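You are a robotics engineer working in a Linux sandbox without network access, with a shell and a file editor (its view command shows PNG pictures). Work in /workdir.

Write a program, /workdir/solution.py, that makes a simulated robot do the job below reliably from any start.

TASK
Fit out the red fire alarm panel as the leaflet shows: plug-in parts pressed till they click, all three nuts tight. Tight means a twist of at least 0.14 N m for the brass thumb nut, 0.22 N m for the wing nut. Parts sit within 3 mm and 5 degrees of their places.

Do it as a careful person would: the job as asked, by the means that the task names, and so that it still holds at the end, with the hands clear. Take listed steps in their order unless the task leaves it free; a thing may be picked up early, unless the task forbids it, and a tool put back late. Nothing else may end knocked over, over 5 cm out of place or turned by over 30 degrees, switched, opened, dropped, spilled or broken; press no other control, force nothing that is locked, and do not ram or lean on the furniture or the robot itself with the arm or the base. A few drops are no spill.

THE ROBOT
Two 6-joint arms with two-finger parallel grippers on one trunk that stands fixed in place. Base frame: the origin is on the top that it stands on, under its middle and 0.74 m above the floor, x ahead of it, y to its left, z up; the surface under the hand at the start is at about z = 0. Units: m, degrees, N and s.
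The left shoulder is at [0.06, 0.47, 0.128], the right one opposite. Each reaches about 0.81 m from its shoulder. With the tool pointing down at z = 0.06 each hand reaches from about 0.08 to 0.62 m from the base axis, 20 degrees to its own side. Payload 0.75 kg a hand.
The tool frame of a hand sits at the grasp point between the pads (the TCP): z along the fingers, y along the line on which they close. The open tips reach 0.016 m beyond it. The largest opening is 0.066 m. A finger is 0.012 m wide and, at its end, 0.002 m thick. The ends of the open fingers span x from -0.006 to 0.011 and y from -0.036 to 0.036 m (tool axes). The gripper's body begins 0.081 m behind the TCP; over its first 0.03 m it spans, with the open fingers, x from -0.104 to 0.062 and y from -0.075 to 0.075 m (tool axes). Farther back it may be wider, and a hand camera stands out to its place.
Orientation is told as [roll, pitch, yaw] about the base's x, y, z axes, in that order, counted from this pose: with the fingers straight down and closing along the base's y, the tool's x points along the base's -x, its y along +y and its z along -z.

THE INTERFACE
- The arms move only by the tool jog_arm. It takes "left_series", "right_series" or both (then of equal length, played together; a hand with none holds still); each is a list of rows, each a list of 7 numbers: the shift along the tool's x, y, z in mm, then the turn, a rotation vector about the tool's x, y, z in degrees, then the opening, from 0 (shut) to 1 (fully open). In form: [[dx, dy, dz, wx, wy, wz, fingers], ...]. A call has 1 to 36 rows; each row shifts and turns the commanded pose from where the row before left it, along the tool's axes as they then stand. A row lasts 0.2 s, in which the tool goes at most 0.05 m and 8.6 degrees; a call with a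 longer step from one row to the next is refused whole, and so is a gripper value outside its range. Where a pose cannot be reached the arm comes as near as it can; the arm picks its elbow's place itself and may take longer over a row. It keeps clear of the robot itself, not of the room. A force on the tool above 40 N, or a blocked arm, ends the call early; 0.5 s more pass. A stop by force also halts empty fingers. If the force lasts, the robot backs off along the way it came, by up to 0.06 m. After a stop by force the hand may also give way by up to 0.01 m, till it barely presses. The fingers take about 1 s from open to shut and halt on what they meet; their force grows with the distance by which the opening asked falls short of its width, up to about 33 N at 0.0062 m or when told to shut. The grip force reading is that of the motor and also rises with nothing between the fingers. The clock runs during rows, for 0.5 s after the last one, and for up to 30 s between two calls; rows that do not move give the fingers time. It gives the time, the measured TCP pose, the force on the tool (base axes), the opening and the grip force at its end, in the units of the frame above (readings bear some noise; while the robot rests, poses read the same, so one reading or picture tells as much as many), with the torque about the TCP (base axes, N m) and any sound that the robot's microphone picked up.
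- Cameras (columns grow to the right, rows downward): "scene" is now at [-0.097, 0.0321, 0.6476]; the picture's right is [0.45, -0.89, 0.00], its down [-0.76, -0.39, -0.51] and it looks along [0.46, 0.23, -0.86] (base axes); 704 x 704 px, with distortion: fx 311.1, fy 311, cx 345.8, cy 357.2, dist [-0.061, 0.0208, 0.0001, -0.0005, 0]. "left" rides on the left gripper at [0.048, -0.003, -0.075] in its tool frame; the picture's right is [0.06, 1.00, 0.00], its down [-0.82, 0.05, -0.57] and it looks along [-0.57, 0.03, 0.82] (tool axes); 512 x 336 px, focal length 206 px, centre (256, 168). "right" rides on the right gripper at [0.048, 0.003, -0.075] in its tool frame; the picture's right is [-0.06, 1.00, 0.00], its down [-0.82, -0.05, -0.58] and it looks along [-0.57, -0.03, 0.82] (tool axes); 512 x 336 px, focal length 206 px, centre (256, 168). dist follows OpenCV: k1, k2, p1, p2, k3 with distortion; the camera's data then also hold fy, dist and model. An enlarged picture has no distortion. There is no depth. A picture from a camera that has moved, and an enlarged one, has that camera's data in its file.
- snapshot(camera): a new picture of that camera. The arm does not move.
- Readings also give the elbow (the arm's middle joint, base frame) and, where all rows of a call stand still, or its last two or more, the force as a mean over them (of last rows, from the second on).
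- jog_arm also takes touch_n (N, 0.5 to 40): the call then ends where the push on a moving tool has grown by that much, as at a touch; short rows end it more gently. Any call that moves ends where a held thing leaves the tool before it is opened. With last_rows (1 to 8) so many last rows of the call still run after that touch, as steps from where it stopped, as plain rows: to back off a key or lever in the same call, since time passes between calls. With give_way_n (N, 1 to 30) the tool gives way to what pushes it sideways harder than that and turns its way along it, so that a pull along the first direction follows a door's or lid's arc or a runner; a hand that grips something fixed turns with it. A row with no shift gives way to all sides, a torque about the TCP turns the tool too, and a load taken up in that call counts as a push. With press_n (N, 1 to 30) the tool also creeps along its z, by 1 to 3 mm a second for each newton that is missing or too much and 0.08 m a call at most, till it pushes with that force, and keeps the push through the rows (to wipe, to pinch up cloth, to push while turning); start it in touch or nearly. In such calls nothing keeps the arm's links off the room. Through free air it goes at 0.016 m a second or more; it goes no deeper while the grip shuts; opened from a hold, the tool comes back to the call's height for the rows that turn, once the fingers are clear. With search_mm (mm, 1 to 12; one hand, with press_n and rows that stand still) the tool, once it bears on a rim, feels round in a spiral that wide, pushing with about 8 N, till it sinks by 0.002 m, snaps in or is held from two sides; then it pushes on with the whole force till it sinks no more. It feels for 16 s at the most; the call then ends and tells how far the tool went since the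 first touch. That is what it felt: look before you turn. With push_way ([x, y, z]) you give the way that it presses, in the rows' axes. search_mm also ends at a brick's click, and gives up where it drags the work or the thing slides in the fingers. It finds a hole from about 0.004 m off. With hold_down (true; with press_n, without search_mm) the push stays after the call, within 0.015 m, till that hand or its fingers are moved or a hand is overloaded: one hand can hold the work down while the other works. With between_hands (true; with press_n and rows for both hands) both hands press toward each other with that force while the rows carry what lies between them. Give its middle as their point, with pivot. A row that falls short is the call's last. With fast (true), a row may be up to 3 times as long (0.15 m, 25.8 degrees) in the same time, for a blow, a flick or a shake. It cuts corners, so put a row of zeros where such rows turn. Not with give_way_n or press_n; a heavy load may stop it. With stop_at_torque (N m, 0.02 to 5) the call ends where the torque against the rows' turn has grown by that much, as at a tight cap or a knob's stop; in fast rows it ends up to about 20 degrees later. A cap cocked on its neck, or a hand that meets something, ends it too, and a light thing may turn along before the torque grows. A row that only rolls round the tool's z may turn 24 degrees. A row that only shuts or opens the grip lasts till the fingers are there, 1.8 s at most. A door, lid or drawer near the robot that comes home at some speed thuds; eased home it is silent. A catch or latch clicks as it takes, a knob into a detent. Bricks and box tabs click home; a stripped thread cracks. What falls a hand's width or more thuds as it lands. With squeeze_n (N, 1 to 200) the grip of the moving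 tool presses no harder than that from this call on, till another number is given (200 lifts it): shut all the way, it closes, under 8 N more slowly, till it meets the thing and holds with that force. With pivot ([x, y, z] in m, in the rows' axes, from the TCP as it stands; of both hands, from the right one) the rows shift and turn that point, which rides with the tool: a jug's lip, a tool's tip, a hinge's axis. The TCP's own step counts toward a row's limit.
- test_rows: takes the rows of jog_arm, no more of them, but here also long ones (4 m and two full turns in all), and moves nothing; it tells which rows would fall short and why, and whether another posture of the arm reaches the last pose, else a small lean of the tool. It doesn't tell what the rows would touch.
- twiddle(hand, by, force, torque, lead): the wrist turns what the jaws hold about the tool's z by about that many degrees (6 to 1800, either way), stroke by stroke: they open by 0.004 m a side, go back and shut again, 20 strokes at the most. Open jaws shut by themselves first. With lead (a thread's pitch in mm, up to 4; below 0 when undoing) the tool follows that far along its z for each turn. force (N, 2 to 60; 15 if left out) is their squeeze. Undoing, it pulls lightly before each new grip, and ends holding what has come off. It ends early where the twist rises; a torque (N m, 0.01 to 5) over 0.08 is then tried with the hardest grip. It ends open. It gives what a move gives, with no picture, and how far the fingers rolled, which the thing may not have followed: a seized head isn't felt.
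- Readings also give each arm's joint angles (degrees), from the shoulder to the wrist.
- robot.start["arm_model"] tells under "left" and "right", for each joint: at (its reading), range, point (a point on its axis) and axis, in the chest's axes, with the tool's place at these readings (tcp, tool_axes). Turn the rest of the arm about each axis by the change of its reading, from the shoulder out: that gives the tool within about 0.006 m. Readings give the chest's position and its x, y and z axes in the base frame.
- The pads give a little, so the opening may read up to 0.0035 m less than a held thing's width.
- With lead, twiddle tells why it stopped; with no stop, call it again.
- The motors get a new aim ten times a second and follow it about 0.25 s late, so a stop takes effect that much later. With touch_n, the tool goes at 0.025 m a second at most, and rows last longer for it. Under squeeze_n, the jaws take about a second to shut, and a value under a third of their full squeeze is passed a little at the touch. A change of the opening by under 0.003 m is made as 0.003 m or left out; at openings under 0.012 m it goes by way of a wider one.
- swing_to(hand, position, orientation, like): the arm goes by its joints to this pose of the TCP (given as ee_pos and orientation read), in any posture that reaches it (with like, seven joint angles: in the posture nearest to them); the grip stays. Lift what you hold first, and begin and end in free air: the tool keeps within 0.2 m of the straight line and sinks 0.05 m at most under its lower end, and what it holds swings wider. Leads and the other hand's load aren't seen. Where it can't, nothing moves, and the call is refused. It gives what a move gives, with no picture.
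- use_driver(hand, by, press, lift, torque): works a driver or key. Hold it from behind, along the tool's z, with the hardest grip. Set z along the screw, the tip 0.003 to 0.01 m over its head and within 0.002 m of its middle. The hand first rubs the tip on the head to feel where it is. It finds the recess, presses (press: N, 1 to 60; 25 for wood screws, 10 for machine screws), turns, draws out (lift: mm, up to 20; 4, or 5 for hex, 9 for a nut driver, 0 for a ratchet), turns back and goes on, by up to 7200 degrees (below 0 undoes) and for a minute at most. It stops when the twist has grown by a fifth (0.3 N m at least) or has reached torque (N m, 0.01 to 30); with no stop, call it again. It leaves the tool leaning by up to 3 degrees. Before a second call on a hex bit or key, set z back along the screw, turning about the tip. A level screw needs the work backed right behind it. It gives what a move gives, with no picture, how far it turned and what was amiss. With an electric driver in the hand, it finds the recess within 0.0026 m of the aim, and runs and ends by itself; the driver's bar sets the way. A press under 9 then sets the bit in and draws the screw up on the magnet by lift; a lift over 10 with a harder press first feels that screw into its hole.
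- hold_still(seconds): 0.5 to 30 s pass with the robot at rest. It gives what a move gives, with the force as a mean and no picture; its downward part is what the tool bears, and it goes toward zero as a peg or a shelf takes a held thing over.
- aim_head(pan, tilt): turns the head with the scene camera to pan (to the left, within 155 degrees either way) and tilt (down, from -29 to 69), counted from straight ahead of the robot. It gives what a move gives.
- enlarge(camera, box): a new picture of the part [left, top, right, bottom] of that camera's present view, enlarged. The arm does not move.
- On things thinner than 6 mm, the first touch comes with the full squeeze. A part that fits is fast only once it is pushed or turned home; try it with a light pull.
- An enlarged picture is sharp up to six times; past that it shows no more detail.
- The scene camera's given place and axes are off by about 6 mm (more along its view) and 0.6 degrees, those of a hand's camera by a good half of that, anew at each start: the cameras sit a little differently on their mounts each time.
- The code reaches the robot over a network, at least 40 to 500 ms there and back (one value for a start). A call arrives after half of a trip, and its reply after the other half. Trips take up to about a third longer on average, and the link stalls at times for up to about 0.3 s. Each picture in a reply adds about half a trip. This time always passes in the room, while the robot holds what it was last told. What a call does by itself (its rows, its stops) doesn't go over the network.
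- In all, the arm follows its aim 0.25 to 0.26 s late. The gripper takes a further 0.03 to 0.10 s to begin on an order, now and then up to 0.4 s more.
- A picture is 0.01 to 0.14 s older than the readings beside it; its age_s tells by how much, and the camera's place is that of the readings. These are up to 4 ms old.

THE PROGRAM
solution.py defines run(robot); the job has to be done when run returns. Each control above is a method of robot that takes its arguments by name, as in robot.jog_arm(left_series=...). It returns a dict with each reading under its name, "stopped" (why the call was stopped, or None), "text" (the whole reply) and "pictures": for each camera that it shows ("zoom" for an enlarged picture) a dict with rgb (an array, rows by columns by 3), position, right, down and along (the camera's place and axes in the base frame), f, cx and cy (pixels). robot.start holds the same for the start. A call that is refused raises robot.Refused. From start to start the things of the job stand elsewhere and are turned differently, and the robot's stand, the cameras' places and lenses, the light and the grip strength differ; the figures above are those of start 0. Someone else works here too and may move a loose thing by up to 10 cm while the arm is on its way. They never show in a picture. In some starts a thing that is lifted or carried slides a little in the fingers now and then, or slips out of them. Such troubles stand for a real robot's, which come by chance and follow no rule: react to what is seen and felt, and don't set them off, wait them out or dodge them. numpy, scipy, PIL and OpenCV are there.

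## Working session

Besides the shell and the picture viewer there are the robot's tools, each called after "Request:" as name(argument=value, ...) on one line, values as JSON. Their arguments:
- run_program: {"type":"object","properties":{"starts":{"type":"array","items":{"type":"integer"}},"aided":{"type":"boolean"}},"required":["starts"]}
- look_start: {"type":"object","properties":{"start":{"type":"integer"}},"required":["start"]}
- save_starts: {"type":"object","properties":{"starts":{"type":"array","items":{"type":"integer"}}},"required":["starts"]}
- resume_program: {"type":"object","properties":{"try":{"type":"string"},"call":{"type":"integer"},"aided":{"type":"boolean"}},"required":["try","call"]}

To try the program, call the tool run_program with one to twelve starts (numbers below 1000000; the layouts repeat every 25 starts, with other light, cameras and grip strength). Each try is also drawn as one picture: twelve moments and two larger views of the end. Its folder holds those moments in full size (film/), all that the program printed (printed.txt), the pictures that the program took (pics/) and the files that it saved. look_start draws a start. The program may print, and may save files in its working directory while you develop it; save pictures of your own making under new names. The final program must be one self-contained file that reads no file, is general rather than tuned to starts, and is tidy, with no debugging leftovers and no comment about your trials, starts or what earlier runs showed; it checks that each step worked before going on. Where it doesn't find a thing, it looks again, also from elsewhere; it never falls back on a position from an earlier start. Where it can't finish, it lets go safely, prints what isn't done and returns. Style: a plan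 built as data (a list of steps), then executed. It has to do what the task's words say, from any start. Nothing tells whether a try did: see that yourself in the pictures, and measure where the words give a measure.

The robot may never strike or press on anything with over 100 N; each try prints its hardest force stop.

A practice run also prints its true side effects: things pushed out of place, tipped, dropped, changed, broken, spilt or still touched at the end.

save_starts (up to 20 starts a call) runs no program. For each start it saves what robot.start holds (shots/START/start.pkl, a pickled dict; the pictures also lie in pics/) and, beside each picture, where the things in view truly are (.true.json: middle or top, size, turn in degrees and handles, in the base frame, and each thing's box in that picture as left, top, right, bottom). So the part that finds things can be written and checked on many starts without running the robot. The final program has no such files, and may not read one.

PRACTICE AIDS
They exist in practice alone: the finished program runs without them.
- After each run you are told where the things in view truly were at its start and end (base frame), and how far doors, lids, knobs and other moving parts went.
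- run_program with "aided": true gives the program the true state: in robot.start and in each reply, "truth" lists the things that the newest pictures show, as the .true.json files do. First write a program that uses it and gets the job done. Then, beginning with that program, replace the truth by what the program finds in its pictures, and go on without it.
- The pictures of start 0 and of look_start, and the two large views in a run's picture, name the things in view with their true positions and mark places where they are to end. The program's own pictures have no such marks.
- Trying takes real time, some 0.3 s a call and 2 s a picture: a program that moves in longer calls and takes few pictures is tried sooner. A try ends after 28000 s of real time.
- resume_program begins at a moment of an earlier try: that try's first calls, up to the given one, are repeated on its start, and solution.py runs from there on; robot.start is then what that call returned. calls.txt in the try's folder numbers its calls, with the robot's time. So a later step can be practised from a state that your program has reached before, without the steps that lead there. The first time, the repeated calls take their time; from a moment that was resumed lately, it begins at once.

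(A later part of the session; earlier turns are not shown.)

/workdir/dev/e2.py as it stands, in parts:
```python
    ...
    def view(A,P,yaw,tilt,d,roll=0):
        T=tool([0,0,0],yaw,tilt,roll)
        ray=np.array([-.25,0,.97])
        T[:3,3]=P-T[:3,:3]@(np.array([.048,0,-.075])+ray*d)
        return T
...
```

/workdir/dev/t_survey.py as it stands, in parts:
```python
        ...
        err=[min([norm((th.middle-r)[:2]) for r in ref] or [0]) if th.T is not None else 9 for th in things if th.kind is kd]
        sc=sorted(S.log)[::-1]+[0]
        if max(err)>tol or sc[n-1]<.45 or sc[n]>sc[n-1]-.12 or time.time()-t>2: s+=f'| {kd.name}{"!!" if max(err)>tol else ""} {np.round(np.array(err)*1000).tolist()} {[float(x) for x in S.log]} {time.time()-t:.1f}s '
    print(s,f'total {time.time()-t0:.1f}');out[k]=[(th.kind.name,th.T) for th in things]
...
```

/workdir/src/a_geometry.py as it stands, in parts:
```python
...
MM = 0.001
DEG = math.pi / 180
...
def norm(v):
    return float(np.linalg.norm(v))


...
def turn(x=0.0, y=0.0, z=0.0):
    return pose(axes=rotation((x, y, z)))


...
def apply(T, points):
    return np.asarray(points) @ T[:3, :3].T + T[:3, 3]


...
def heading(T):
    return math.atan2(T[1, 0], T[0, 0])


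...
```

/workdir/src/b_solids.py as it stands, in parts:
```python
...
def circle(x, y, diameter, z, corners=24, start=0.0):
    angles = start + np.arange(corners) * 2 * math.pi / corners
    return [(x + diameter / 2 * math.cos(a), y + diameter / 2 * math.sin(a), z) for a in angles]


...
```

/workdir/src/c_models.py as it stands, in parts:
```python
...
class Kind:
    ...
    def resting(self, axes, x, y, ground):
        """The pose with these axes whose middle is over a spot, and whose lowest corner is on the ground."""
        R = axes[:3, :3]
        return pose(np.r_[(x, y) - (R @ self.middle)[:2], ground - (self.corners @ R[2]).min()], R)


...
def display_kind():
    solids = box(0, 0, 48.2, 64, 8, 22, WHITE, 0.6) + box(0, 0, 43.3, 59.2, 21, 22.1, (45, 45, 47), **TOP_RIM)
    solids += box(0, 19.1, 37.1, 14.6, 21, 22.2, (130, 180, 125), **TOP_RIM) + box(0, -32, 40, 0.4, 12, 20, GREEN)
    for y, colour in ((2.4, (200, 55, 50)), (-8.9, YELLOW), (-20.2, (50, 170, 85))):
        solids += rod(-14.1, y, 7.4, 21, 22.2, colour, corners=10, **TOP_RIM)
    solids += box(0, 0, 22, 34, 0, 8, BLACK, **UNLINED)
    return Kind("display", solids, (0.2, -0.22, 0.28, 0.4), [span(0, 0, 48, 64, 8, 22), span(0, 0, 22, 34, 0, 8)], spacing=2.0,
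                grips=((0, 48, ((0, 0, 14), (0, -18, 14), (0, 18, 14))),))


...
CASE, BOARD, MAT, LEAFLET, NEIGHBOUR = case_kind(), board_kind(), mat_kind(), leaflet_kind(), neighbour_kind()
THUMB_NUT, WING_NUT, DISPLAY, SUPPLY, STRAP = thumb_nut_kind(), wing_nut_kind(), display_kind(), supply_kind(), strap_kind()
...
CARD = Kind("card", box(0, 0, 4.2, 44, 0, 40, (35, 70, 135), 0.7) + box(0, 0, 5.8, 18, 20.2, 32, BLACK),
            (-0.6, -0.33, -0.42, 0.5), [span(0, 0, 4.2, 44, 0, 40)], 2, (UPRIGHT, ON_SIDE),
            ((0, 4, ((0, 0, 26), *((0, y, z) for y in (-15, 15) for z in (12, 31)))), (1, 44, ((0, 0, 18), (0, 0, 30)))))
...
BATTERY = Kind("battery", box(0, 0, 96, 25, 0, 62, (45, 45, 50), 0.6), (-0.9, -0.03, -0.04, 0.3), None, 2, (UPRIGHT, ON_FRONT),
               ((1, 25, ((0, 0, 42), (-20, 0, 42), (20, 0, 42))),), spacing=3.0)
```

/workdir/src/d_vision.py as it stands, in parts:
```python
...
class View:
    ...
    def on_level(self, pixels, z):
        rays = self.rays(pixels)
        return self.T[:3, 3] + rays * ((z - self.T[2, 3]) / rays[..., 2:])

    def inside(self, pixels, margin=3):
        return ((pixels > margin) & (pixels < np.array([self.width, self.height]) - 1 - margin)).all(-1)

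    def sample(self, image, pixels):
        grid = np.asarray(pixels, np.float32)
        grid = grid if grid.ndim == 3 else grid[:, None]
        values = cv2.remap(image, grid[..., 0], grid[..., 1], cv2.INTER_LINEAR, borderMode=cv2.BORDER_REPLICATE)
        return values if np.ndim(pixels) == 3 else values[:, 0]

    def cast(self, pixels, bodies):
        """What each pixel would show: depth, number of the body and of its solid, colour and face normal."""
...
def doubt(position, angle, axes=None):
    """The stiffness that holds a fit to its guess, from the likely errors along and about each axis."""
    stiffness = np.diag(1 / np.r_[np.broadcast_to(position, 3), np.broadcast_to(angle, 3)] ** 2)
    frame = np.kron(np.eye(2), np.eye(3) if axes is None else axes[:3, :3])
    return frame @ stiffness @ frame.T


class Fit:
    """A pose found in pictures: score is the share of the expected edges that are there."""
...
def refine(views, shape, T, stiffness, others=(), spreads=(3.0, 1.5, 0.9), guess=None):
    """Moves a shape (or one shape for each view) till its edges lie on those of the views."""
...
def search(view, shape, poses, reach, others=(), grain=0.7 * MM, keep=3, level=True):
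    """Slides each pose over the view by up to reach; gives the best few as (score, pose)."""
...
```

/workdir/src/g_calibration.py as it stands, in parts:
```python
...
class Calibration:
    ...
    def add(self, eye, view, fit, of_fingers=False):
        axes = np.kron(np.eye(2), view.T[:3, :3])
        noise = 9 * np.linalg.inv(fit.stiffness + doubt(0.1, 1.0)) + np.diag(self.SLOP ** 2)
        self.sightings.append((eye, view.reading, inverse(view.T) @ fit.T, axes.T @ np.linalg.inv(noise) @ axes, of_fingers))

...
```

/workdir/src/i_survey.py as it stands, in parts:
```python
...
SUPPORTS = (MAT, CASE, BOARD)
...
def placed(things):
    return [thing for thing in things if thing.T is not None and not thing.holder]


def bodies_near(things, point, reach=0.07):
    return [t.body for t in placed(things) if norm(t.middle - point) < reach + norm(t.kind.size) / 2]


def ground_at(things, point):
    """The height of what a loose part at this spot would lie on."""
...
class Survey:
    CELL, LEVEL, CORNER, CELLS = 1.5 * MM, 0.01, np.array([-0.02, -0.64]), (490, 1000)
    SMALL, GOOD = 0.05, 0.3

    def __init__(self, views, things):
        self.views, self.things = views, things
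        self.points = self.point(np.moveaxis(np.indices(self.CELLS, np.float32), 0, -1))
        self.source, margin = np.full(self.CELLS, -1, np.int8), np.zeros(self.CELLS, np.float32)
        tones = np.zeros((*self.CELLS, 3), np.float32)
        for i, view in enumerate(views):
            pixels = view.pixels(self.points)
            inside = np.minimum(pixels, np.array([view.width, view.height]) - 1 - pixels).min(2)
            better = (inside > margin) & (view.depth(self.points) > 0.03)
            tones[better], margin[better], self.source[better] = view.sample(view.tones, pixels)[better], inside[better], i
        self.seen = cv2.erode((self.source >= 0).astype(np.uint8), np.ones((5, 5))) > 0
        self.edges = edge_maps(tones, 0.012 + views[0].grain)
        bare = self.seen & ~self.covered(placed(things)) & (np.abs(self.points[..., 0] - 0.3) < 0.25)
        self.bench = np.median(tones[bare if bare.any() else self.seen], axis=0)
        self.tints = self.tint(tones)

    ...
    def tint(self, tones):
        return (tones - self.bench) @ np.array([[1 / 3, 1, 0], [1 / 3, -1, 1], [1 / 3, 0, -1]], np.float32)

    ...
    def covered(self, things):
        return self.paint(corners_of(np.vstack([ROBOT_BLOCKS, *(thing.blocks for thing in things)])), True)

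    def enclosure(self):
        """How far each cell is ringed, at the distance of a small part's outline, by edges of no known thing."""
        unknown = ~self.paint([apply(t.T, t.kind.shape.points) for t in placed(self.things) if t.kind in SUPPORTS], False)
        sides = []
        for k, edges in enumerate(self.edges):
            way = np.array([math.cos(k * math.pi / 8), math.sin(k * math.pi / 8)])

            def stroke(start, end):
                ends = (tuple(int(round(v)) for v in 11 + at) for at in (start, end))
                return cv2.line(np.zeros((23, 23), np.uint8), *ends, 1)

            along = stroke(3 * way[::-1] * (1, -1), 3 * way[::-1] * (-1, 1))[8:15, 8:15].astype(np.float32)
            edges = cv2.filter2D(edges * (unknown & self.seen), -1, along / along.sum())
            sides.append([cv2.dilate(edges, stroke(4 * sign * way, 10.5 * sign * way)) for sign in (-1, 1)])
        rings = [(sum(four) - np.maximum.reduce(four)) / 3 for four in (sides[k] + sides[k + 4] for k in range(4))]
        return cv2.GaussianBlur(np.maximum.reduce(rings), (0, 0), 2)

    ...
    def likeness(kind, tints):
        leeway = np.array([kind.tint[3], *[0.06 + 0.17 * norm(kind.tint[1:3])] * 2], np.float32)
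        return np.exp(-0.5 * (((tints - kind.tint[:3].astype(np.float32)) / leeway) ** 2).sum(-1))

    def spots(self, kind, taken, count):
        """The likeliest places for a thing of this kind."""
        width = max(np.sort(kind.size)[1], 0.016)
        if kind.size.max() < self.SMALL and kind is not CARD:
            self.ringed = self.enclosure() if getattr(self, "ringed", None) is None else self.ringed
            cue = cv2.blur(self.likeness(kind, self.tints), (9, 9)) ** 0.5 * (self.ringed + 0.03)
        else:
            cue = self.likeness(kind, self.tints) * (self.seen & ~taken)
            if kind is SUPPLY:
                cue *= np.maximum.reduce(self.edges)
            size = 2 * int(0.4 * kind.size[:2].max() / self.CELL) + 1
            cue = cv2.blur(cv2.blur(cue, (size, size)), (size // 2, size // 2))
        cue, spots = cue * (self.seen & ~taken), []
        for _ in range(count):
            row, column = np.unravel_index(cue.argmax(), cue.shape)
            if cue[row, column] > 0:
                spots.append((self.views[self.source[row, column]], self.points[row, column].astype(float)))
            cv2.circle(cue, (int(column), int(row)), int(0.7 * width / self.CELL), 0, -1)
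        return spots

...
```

```bash
cd /workdir && python3 - <<'E'
s=open('/workdir/src/i_survey.py').read()
a=s.index('    def spots(self')
s=s[:a]+'''    def cue(self, kind, free):
        """For each cell, how likely a thing of this kind is there, and for a flat one how it would be turned."""
        alike = self.likeness(kind, self.tints)
        if kind.size.max() < CARD.size.max():
            self.ringed = self.enclosure() if self.ringed is None else self.ringed
            return np.sqrt(np.abs(cv2.blur(alike, (9, 9)))) * (self.ringed + 0.03), None
        if kind in (SUPPLY, DISPLAY):
            return cv2.blur(np.sqrt(alike) * np.maximum.reduce(self.edges) * free, (25, 25)), None
        if kind in (BATTERY, CARD):
            return cv2.GaussianBlur(alike * free, (0, 0), kind.size.max() / 5 / self.CELL), None
        coarse = cv2.resize(np.sqrt(alike) * free, None, fx=1 / 3, fy=1 / 3, interpolation=cv2.INTER_AREA)
        half = kind.size[:2] * (1, 2.8 if kind is LEAFLET else 1) / 2
        reach = int(norm(half + 0.02) / self.CELL / 3)
        grid = np.moveaxis(np.indices((2 * reach + 1,) * 2) - reach, 0, -1) * 3 * self.CELL
        yaws, matches = np.arange(0, 180, 4) * DEG, []
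        for yaw in yaws:
            beyond = (np.abs(grid @ turn(z=yaw)[:2, :2]) - half).max(2)
            template = (beyond < 0) - 1.0 * ((beyond > 0) & (beyond < 0.02))
            matches.append(cv2.filter2D(coarse, -1, template.astype(np.float32), borderType=cv2.BORDER_CONSTANT))
        return tuple(cv2.resize(m, self.CELLS[::-1], interpolation=cv2.INTER_NEAREST)
                     for m in (np.max(matches, 0), yaws[np.argmax(matches, 0)]))

    def best_views(self, point):
        return sorted(self.views, key=lambda v: -np.min([p := v.pixels(point), (v.width, v.height) - p]))

    def settle(self, kind, T, others):
        """Fits a thing from a rough pose; its score counts edges and colour."""
        radius = norm(kind.size) / 2
        views = self.best_views(apply(T, kind.middle))[:1 if radius < 0.1 else 2]
        tips = 4 * DEG if kind is BOARD or radius < 0.045 else 0.4 * DEG
        stiffness = doubt((0.01, 0.01, 6 * MM if kind is BOARD else 1.5 * MM), (tips, tips, 0.2))
        fit = refine(views, kind.shape, T, stiffness, others, (4, 2.2, 1.3) if radius < 0.06 else (9, 5, 2.5, 1.3))
        spots = apply(fit.T, kind.middle + kind.size * np.random.default_rng(0).uniform(-0.45, 0.45, (150, 3)))
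        pixels = views[0].pixels(spots)
        pixels = pixels[views[0].inside(pixels)]
        pixels = pixels[views[0].cast(pixels, [(kind.shape, fit.T), *others])[1] == 0]
        alike = self.likeness(kind, self.tint(views[0].sample(views[0].tones, pixels))) if len(pixels) > 20 else [0]
        fit.score *= min(1.0, float(np.percentile(alike, 75)) / 0.5) ** 0.5
        return fit

    def locate(self, kind, spot, view, rests, yaw=None):
        """The best fit of a thing near a spot of the map, lying in any of these ways."""
        others = [] if kind in SUPPORTS else bodies_near(self.things, spot)
        radius, poses = norm(kind.size) / 2, []
        for rest in rests:
            ground = 8 * MM if kind is BOARD else 0 if yaw is not None else ground_at(self.things, spot)
            height = apply(kind.resting(rest, 0, 0, ground), kind.middle)[2]
            x, y, _ = view.on_level(view.pixels(spot), min(height, 0.015) if kind in SUPPORTS else height)
            whole = 360 / max(kind.turns if abs(rest[2, 2]) > 0.9 else 1, 2 if kind.marked else 1)
            if yaw is None:
                yaws = np.arange(0, whole, 15 if radius < 0.03 else 10) * DEG
            else:
                yaws = yaw + np.add.outer(np.arange(0, whole, 180), (-3, 0, 3)).ravel() * DEG
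            poses += [kind.resting(turn(z=a) @ rest, x, y, ground) for a in yaws]
        reach = min(8 * MM + 0.35 * radius, 0.03)
        starts = search(view, kind.shape, poses, reach, others, max(0.9 * MM, radius / 40), keep=4 if yaw is None else 2)
        starts = [T for score, T in starts if score > 0.8 * starts[0][0]]
        if kind is BOARD:
            starts = [T @ turn(y=a * DEG) for T in starts[:1] for a in (0, 7, -7)] + starts[1:]
        return max((self.settle(kind, T, others) for T in starts), key=lambda f: f.score, default=Fit(None))

    def confirm(self, thing):
        """Checks that a thing is still about where it was; forgets its place if it is not."""
        kind, view, T, thing.T = thing.kind, self.best_views(thing.middle)[0], thing.T, None
        others = [] if kind in SUPPORTS else bodies_near(self.things, T[:3, 3])
        starts = search(view, kind.shape, [T], 5 * MM + 0.06 * kind.size.max(), others, 1.2 * MM, keep=1)
        fit = self.settle(kind, starts[0][1], others) if starts else Fit(None)
        if fit.score > self.GOOD:
            thing.T = fit.T

    def find(self, missing, anywhere=False):
        """Looks for things of one kind where and how they mostly lie, or else in every way."""
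        kind, missing, doubtful = missing[0].kind, list(missing), []
        beneath = () if kind in SUPPORTS else SUPPORTS if anywhere else (MAT,)
        free = self.seen & ~self.covered([t for t in placed(self.things) if t.kind not in beneath])
        rests = kind.rests if anywhere or kind in (THUMB_NUT, WING_NUT) else kind.rests[:1]
        cue, yaws = self.cue(kind, free)
        cue = cue * free

        def accept(fit):
            middle = apply(fit.T, kind.middle)
            if missing and all(t.kind in SUPPORTS or norm(t.middle - middle) > 0.014 for t in placed(self.things)):
                thing = missing.pop()
                thing.T, thing.way_up_known = fit.T, not kind.marked
                cue[self.covered([thing])] = 0

        self.log = []
        for _ in range(len(missing) + (8 if anywhere else 4)):
            cell = np.unravel_index(cue.argmax(), cue.shape)
            if not missing or cue[cell] <= 0:
                break
            cv2.circle(cue, (int(cell[1]), int(cell[0])), int(max(0.25 * kind.size.max(), 0.012) / self.CELL), 0, -1)
            fit = self.locate(kind, self.points[cell].astype(float), self.views[self.source[cell]], rests,
                              None if yaws is None else yaws[cell])
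            self.log.append(round(float(fit.score), 2))
            if fit.score > self.SURE:
                accept(fit)
            elif fit.score > self.GOOD:
                doubtful.append(fit)
        for fit in sorted(doubtful, key=lambda f: -f.score):
            accept(fit)
'''
s=s.replace("SMALL, GOOD = 0.05, 0.3","GOOD, SURE = 0.33, 0.52")
s=s.replace("self.tints = self.tint(tones)","self.tints, self.ringed = self.tint(tones), None")
s=s.replace("stroke(4 * sign * way, 10.5 * sign * way)) for","stroke(4 * sign * way, 10.5 * sign * way), borderValue=0) for")
s=s.replace("np.array([-0.02, -0.64]), (490, 1000)","np.array([-0.02, -0.64]), (489, 999)")
open('/workdir/src/i_survey.py','w').write(s)
s=open('/workdir/src/c_models.py').read()
s=s.replace('"display", solids, (0.2, -0.22, 0.28, 0.4)','"display", solids, (-0.2, 0, 0.02, 0.7)')
open('/workdir/src/c_models.py','w').write(s)
s=open('/workdir/dev/t_survey.py').read()
s=s.replace("sc[n-1]<.45 or sc[n]>sc[n-1]-.12 or","len(S.log)>n or").replace("sc=sorted(S.log)[::-1]+[0]","if kd is LEAFLET and things[2].T is not None: s+=f'L{np.round(things[2].T[:2,3],3)} {heading(things[2].T)/DEG:.0f} '")
open('/workdir/dev/t_survey.py','w').write(s)
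E
(python3 dev/t_survey.py 0 1 2 > tmp/o1.txt 2>&1 & python3 dev/t_survey.py 3 4 5 > tmp/o2.txt 2>&1; wait); cat tmp/o1.txt tmp/o2.txt
```

```text
0 init 1.0 | case [0.0] [0.1, 0.09, 0.6] 1.8s | neighbour [8.0] [0.49, 0.49, 0.3, 0.12, 0.26] 0.5s L[ 0.534 -0.427] -90 | leaflet [0] [0.24, 0.62] 0.5s | mat!! [9000] [0.09, 0.07, 0.08, 0.09, 0.07] 1.5s | battery!! [243.0, 2.0] [0.42, 0.34, 0.38, 0.37, 0.37, 0.77] 0.7s | display!! [520.0] [0.31, 0.27, 0.36, 0.3, 0.33] 1.8s | card!! [9000, 9000] [0.25, 0.22, 0.31, 0.22, 0.27, 0.23] 0.7s | orange plug!! [9000] [0.23, 0.15, 0.08, 0.09, 0.07] 0.5s | blue plug!! [9000] [0.15, 0.16, 0.15, 0.03, 0.09] 0.3s | fuse!! [9000, 9000] [0.13, 0.16, 0.23, 0.22, 0.08, 0.0] 0.4s | thumb nut!! [9000.0, 586.0] [0.35, 0.02, 0.15, 0.29, 0.21, 0.34] 0.5s | white plug!! [472.0] [0.48, 0.43, 0.34, 0.38, 0.0] 0.3s | buzzer!! [672.0] [0.15, 0.37, 0.26, 0.25, 0.29] 0.3s | relay!! [223.0, 421.0] [0.4, 0.4, 0.43, 0.4, 0.43, 0.49] 0.3s | wing nut!! [602.0] [0.42, 0.43, 0.41, 0.15, 0.0] 1.9s  total 15.1
1 init 0.8 | case!! [9000] [0.02, 0.02, 0.02, 0.01, 0.02] 2.4s | leaflet!! [9000] [0.11, 0.19, 0.21, 0.2, 0.21] 0.7s | circuit board [5.0] [0.42, 0.32, 0.23, 0.18, 0.16] 5.1s | mat!! [9000] [0.07, 0.12, 0.15, 0.04, 0.04] 1.6s | strap!! [9000] [0.01, 0.0, 0.0, 0.0, 0.01] 0.8s | display!! [693.0] [0.42, 0.42, 0.43, 0.22, 0.42] 1.9s | power supply!! [9000] [0.23, 0.24, 0.21, 0.15, 0.21] 1.1s | card!! [9000.0, 4.0] [0.19, 0.23, 0.19, 0.15, 0.58, 0.25] 0.6s | orange plug!! [9000] [0.18, 0.2, 0.12, 0.01, 0.2] 0.4s | blue plug!! [9000] [0.12, 0.02, 0.01, 0.02, 0.08] 0.3s | yellow plug!! [9000] [0.05, 0.07, 0.0, 0.06, 0.05] 0.4s | fuse!! [9000.0, 415.0] [0.3, 0.28, 0.28, 0.39, 0.28, 0.28] 0.4s | thumb nut!! [905.0, 928.0] [0.51, 0.39, 0.5, 0.37, 0.39, 0.51] 0.5s | white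 plug!! [1078.0] [0.24, 0.4, 0.19, 0.26, 0.4] 0.3s | relay!! [506.0, 449.0] [0.3, 0.31, 0.53, 0.31, 0.41, 0.5] 0.4s | wing nut!! [594.0] [0.5, 0.33, 0.52] 1.3s  total 19.7
2 init 0.8 | case!! [9000] [0.08, 0.18, 0.08, 0.08, 0.16] 2.6s | neighbour [8.0] [0.52, 0.37, 0.3, 0.37, 0.31] 0.5s | leaflet!! [9000] [0.32, 0.14, 0.07, 0.15, 0.31] 0.6s | mat!! [9000] [0.04, 0.05, 0.05, 0.06, 0.01] 1.2s | strap!! [21.0] [0.53] 0.3s | display!! [578.0] [0.26, 0.29, 0.33, 0.3, 0.32] 1.3s | power supply!! [9000] [0.11, 0.23, 0.13, 0.23, 0.19] 0.9s | card!! [9000, 9000] [0.23, 0.23, 0.23, 0.24, 0.17, 0.23] 0.5s | orange plug!! [9000] [0.12, 0.07, 0.2, 0.15, 0.06] 0.5s | blue plug!! [9000] [0.16, 0.16, 0.0, 0.05, 0.06] 0.2s | yellow plug!! [460.0] [0.2, 0.19, 0.3, 0.06, 0.84] 0.2s | fuse!! [261.0, 296.0] [0.34, 0.37, 0.33, 0.2, 0.26, 0.27] 0.4s | thumb nut!! [725.0, 4.0] [0.74, 0.01, 0.3, 0.17, 0.38, 0.3] 0.4s | white plug!! [565.0] [0.32, 0.37, 0.33, 0.33, 0.38] 0.2s | relay!! [305.0, 358.0] [0.34, 0.5, 0.35, 0.47, 0.35, 0.6] 0.3s  total 12.6
3 init 0.9 | case!! [9000] [0.06, 0.13, 0.07, 0.02, 0.07] 2.6s L[0.473 0.729] -0 | leaflet [0] [0.24, 0.16, 0.04, 0.12, 0.4] 0.6s | mat!! [9000] [0.05, 0.05, 0.04, 0.03, 0.01] 1.4s | strap!! [9000] [0.0, 0.0, 0.0, 0.0, 0.0] 0.6s | display!! [9000] [0.25, 0.24, 0.32, 0.31, 0.26] 1.8s | card!! [9000, 9000] [0.25, 0.25, 0.26, 0.3, 0.24, 0.3] 0.6s | orange plug!! [9000] [0.12, 0.12, 0.1, 0.13, 0.01] 0.6s | blue plug!! [9000] [0.17, 0.17, 0.17, 0.17, 0.09] 0.3s | yellow plug!! [9000] [0.16, 0.07, 0.09, 0.17, 0.04] 0.4s | fuse!! [9000.0, 327.0] [0.35, 0.19, 0.28, 0.22, 0.28, 0.27] 0.5s | thumb nut!! [633.0, 3.0] [0.77, 0.4, 0.13, 0.4, 0.18, 0.16] 0.5s | white plug!! [626.0] [0.3, 0.35, 0.3, 0.05, 0.4] 0.3s | relay!! [471.0, 417.0] [0.41, 0.41, 0.54, 0.44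, 0.53] 0.3s | wing nut!! [745.0] [0.36, 0.34, 0.42, 0.49, 0.02] 1.9s  total 15.5
4 init 1.0 | case!! [9000] [0.02, 0.02, 0.02, 0.02, 0.01] 3.0s L[0.633 0.749] 32 | leaflet [0] [0.15, 0.06, 0.1, 0.16, 0.41] 0.7s | circuit board [1.0] [0.45, 0.26, 0.27, 0.11, 0.14] 5.4s | mat [0] [0.12, 0.1, 0.33, 0.14, 0.11] 1.5s | strap!! [9000] [0.0, 0.0, 0.0, 0.0, 0.0] 1.0s | display!! [741.0] [0.38, 0.38, 0.31, 0.24, 0.25] 2.0s | power supply!! [9000] [0.23, 0.25, 0.18, 0.13, 0.17] 1.1s | card!! [9000.0, 3.0] [0.66, 0.78, 0.72, 0.0, 0.71, 0.76] 0.7s | orange plug!! [9000] [0.18, 0.1, 0.26, 0.19, 0.18] 0.4s | blue plug!! [9000] [0.11, 0.1, 0.01, 0.02, 0.11] 0.4s | fuse!! [733.0, 3.0] [0.33, 0.01, 0.81, 0.09, 0.33, 0.16] 0.4s | thumb nut!! [8.0, 737.0] [0.53, 0.39, 0.77] 0.3s | white plug!! [9000] [0.25, 0.27, 0.15, 0.28, 0.29] 0.4s | buzzer!! [292.0] [0.38, 0.2, 0.3, 0.5, 0.31] 0.2s | relay [4.0, 3.0] [0.72, 0.31, 0.33, 0.72] 0.3s | wing nut!! [1209.0] [0.5, 0.34, 0.06, 0.31, 0.24] 2.1s  total 21.4
5 init 0.8 | case!! [9000] [0.02, 0.02, 0.02, 0.01, 0.02] 2.8s L[0.634 0.751] 32 | leaflet [0] [0.13, 0.15, 0.09, 0.41, 0.0] 0.6s | mat!! [9000] [0.11, 0.12, 0.23, 0.12, 0.1] 1.5s | strap!! [9000] [0.0, 0.02, 0.0, 0.03, 0.0] 0.8s | battery!! [9000.0, 1.0] [0.75, 0.26, 0.25, 0.25, 0.26, 0.29] 0.6s | display!! [712.0] [0.33, 0.32, 0.2, 0.18, 0.17] 1.4s | power supply!! [664.0] [0.23, 0.34, 0.19, 0.33, 0.2] 0.8s | card!! [9000.0, 7.0] [0.65, 0.73, 0.74, 0.67, 0.64, 0.18] 0.4s | orange plug [4.0] [0.19, 0.79] 0.2s | blue plug!! [9000] [0.04, 0.01, 0.1, 0.01, 0.04] 0.3s | yellow plug!! [9000] [0.03, 0.1, 0.03, 0.02, 0.09] 0.2s | fuse!! [9000.0, 5.0] [0.77, 0.27, 0.2, 0.04, 0.16, 0.16] 0.3s | thumb nut!! [862.0, 914.0] [0.53, 0.35, 0.35, 0.36, 0.21, 0.67] 0.4s | buzzer!! [1123.0] [0.29, 0.41, 0.3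, 0.3, 0.23] 0.1s | relay!! [482.0, 487.0] [0.32, 0.27, 0.44, 0.54, 0.24, 0.26] 0.3s | wing nut [12.0] [0.05, 0.32, 0.27, 0.0, 0.55] 1.4s  total 14.6
```

```bash
cd /workdir; ls; wc -l src/*.py dev/*.py; cat src/a_geometry.py src/b_solids.py
```

```text
dev
pics
runs
shots
solution.py
src
start0
tmp
    87 src/a_geometry.py
   100 src/b_solids.py
   211 src/c_models.py
   258 src/d_vision.py
    46 src/e_kinematics.py
   218 src/f_arm.py
   141 src/g_calibration.py
    64 src/h_clearance.py
   216 src/i_survey.py
    59 dev/base.py
    21 dev/e1.py
    39 dev/e2.py
    22 dev/e3.py
    22 dev/e4.py
    37 dev/e5.py
    73 dev/e6.py
    23 dev/e7.py
    24 dev/e8.py
    49 dev/e9.py
    17 dev/fit0.py
    46 dev/helpers.py
    85 dev/lib.py
    47 dev/models0.py
    17 dev/models1.py
    40 dev/models2.py
    20 dev/mont.py
    16 dev/t_survey.py
  1998 total
import functools
import itertools
import math

import cv2
import numpy as np
from scipy.spatial.transform import Rotation

cv2.setNumThreads(1)

# ---------------------------------------------------------------------------
# Geometry. Poses are 4 x 4 matrices, lengths metres, angles radians.
# ---------------------------------------------------------------------------

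MM = 0.001
DEG = math.pi / 180
UP = np.array([0.0, 0.0, 1.0])
TOOL_DOWN = np.diag([-1.0, 1.0, -1.0])


def unit(v):
    v = np.asarray(v, float)
    return v / (np.linalg.norm(v, axis=-1, keepdims=True) + 1e-12)


def norm(v):
    return float(np.linalg.norm(v))


def rotation(vector):
    return cv2.Rodrigues(np.asarray(vector, float))[0]


def rotation_vector(matrix):
    return Rotation.from_matrix(matrix[:3, :3]).as_rotvec()


def pose(position=(0, 0, 0), axes=None):
    T = np.eye(4)
    T[:3, 3] = position
    if axes is not None:
        T[:3, :3] = axes[:3, :3]
    return T


def shift(x=0.0, y=0.0, z=0.0):
    return pose((x, y, z))


def turn(x=0.0, y=0.0, z=0.0):
    return pose(axes=rotation((x, y, z)))


def inverse(T):
    return pose(-T[:3, :3].T @ T[:3, 3], T[:3, :3].T)


def apply(T, points):
    return np.asarray(points) @ T[:3, :3].T + T[:3, 3]


def nudged(T, step, about=None):
    """T shifted by step[:3] and turned by step[3:] about a point, all in base axes."""
    about = T[:3, 3] if about is None else about
    R = rotation(step[3:])
    return pose(about + R @ (T[:3, 3] - about) + step[:3], R @ T[:3, :3])


def difference(A, B):
    """The step that takes pose B to pose A."""
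    return np.r_[A[:3, 3] - B[:3, 3], rotation_vector(A[:3, :3] @ B[:3, :3].T)]


def heading(T):
    return math.atan2(T[1, 0], T[0, 0])


def lean(T):
    """The angle between a pose's z and the vertical."""
    return math.acos(np.clip(T[2, 2], -1, 1))


def lever(arm):
    """Turns a step about one point into the step that it gives to another, so far away."""
    return np.block([[np.eye(3), np.cross(arm, np.eye(3))], [np.zeros((3, 3)), np.eye(3)]])


# ---------------------------------------------------------------------------
# Shapes: every thing is a set of convex solids, written down in millimetres.
# ---------------------------------------------------------------------------

MOST_FACES = 26


class Solid:
    """The convex body between two polygons with matching corners; its colour may be a pair (sides, top)."""

    def __init__(self, first, second, colour, bevel=0.0, rims=(True, True), sides=True):
        a, b = np.array(first, float) * MM, np.array(second, float) * MM
        self.corners = np.vstack([a, b])
        self.bevel = bevel * MM
        a2, b2 = np.roll(a, -1, 0), np.roll(b, -1, 0)
        normals = unit(np.vstack([np.cross(b2 - a, b - a2), np.cross(a, a2).sum(0), np.cross(b, b2).sum(0)]))
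        middles = np.vstack([(a + a2 + b + b2) / 4, a.mean(0), b.mean(0)])
        normals *= np.sign(((middles - self.corners.mean(0)) * normals).sum(1))[:, None]
        self.planes = np.c_[normals, -(normals * middles).sum(1)]
        sides_colour, top_colour = np.broadcast_to(colour, (2, 3))
        self.colours = np.where(normals[:, 2:] > 0.9, top_colour, sides_colour)
        self.edges = []
        for i in range(len(a)):
            if rims[0]:
                self.edges.append((a[i], a2[i], normals[i], normals[-2]))
            if rims[1]:
                self.edges.append((b[i], b2[i], normals[i], normals[-1]))
            if sides is True or (sides and i in sides):
                self.edges.append((a[i], b[i], normals[i], normals[(i - 1) % len(a)]))


def oblong(x, y, length, width, z):
    return [(x + i * length / 2, y + j * width / 2, z) for i, j in ((-1, -1), (1, -1), (1, 1), (-1, 1))]


def circle(x, y, diameter, z, corners=24, start=0.0):
    angles = start + np.arange(corners) * 2 * math.pi / corners
    return [(x + diameter / 2 * math.cos(a), y + diameter / 2 * math.sin(a), z) for a in angles]


def box(x, y, length, width, low, high, colour, bevel=0.0, **edges):
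    return [Solid(oblong(x, y, length, width, low), oblong(x, y, length, width, high), colour, bevel, **edges)]


def rod(x, y, diameter, low, high, colour, tip=None, corners=24, start=0.0, bevel=0.0, **edges):
    return [Solid(circle(x, y, diameter, low, corners, start), circle(x, y, tip or diameter, high, corners, start),
                  colour, bevel, **edges)]


def walls(outline, profile, colour, bevel=0.0, sides=True):
    """A closed wall: outline(inset, z) gives its corners, profile its cross-section as (inset, z)."""
    rings = np.array([outline(inset, z) for inset, z in profile])
    return [Solid(rings[:, i - 1], rings[:, i], colour, bevel, (False, False), sides) for i in range(rings.shape[1])]


def rim_profile(low, high, wall, lead):
    inner = [(wall - lead, high), (wall, high - 1.3 * lead)] if lead else [(wall, high)]
    return [(0, low), (0, high), *inner, (wall, low)]


def collar(x, y, length, width, low, high, wall, colour, lead=0.0, **edges):
    """An oblong wall of the given outer size; lead is the width of the slope that leads into it."""
    return walls(lambda inset, z: oblong(x, y, length - 2 * inset, width - 2 * inset, z),
                 rim_profile(low, high, wall, lead), colour, **edges)


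def ring(x, y, diameter, low, high, wall, colour, lead=0.0, corners=20, **edges):
    return walls(lambda inset, z: circle(x, y, diameter - 2 * inset, z, corners),
                 rim_profile(low, high, wall, lead), colour, **edges)


class Shape:
    """Solids, with points along their edges for matching against pictures."""

    def __init__(self, solids, spacing=2.0):
        self.solids = solids
        self.planes = np.tile([0.0, 0.0, 0.0, -1.0], (len(solids), MOST_FACES, 1))
        self.colours = np.zeros((len(solids), MOST_FACES, 3))
        for i, solid in enumerate(solids):
            self.planes[i, :len(solid.planes)] = solid.planes
            self.colours[i, :len(solid.planes)] = solid.colours
        self.low = np.array([s.corners.min(0) for s in solids])
        self.high = np.array([s.corners.max(0) for s in solids])
        picks = np.array(list(itertools.product((0, 1), repeat=3)))
        self.boxes = np.where(picks[None], self.high[:, None], self.low[:, None])
        self.size = self.high.max(0) - self.low.min(0)
        self.middle = (self.high.max(0) + self.low.min(0)) / 2
        rows = []
        for i, solid in enumerate(solids):
            for p, q, a, b in solid.edges:
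                length = norm(q - p)
                trim = min(0.25, 1.2 * MM / length)
                count = max(1, int(length * (1 - 2 * trim) / (spacing * MM) + 0.37))
                for t in trim + (1 - 2 * trim) * (np.arange(count) + 0.5) / count:
                    rows.append([*(p + t * (q - p)), *((q - p) / length), *a, *b, solid.bevel, i])
        rows = np.array(rows).reshape(-1, 14)
        self.points, self.along, self.face_a, self.face_b = (rows[:, i:i + 3] for i in (0, 3, 6, 9))
        self.bevel, self.owner = rows[:, 12], rows[:, 13].astype(int)
```

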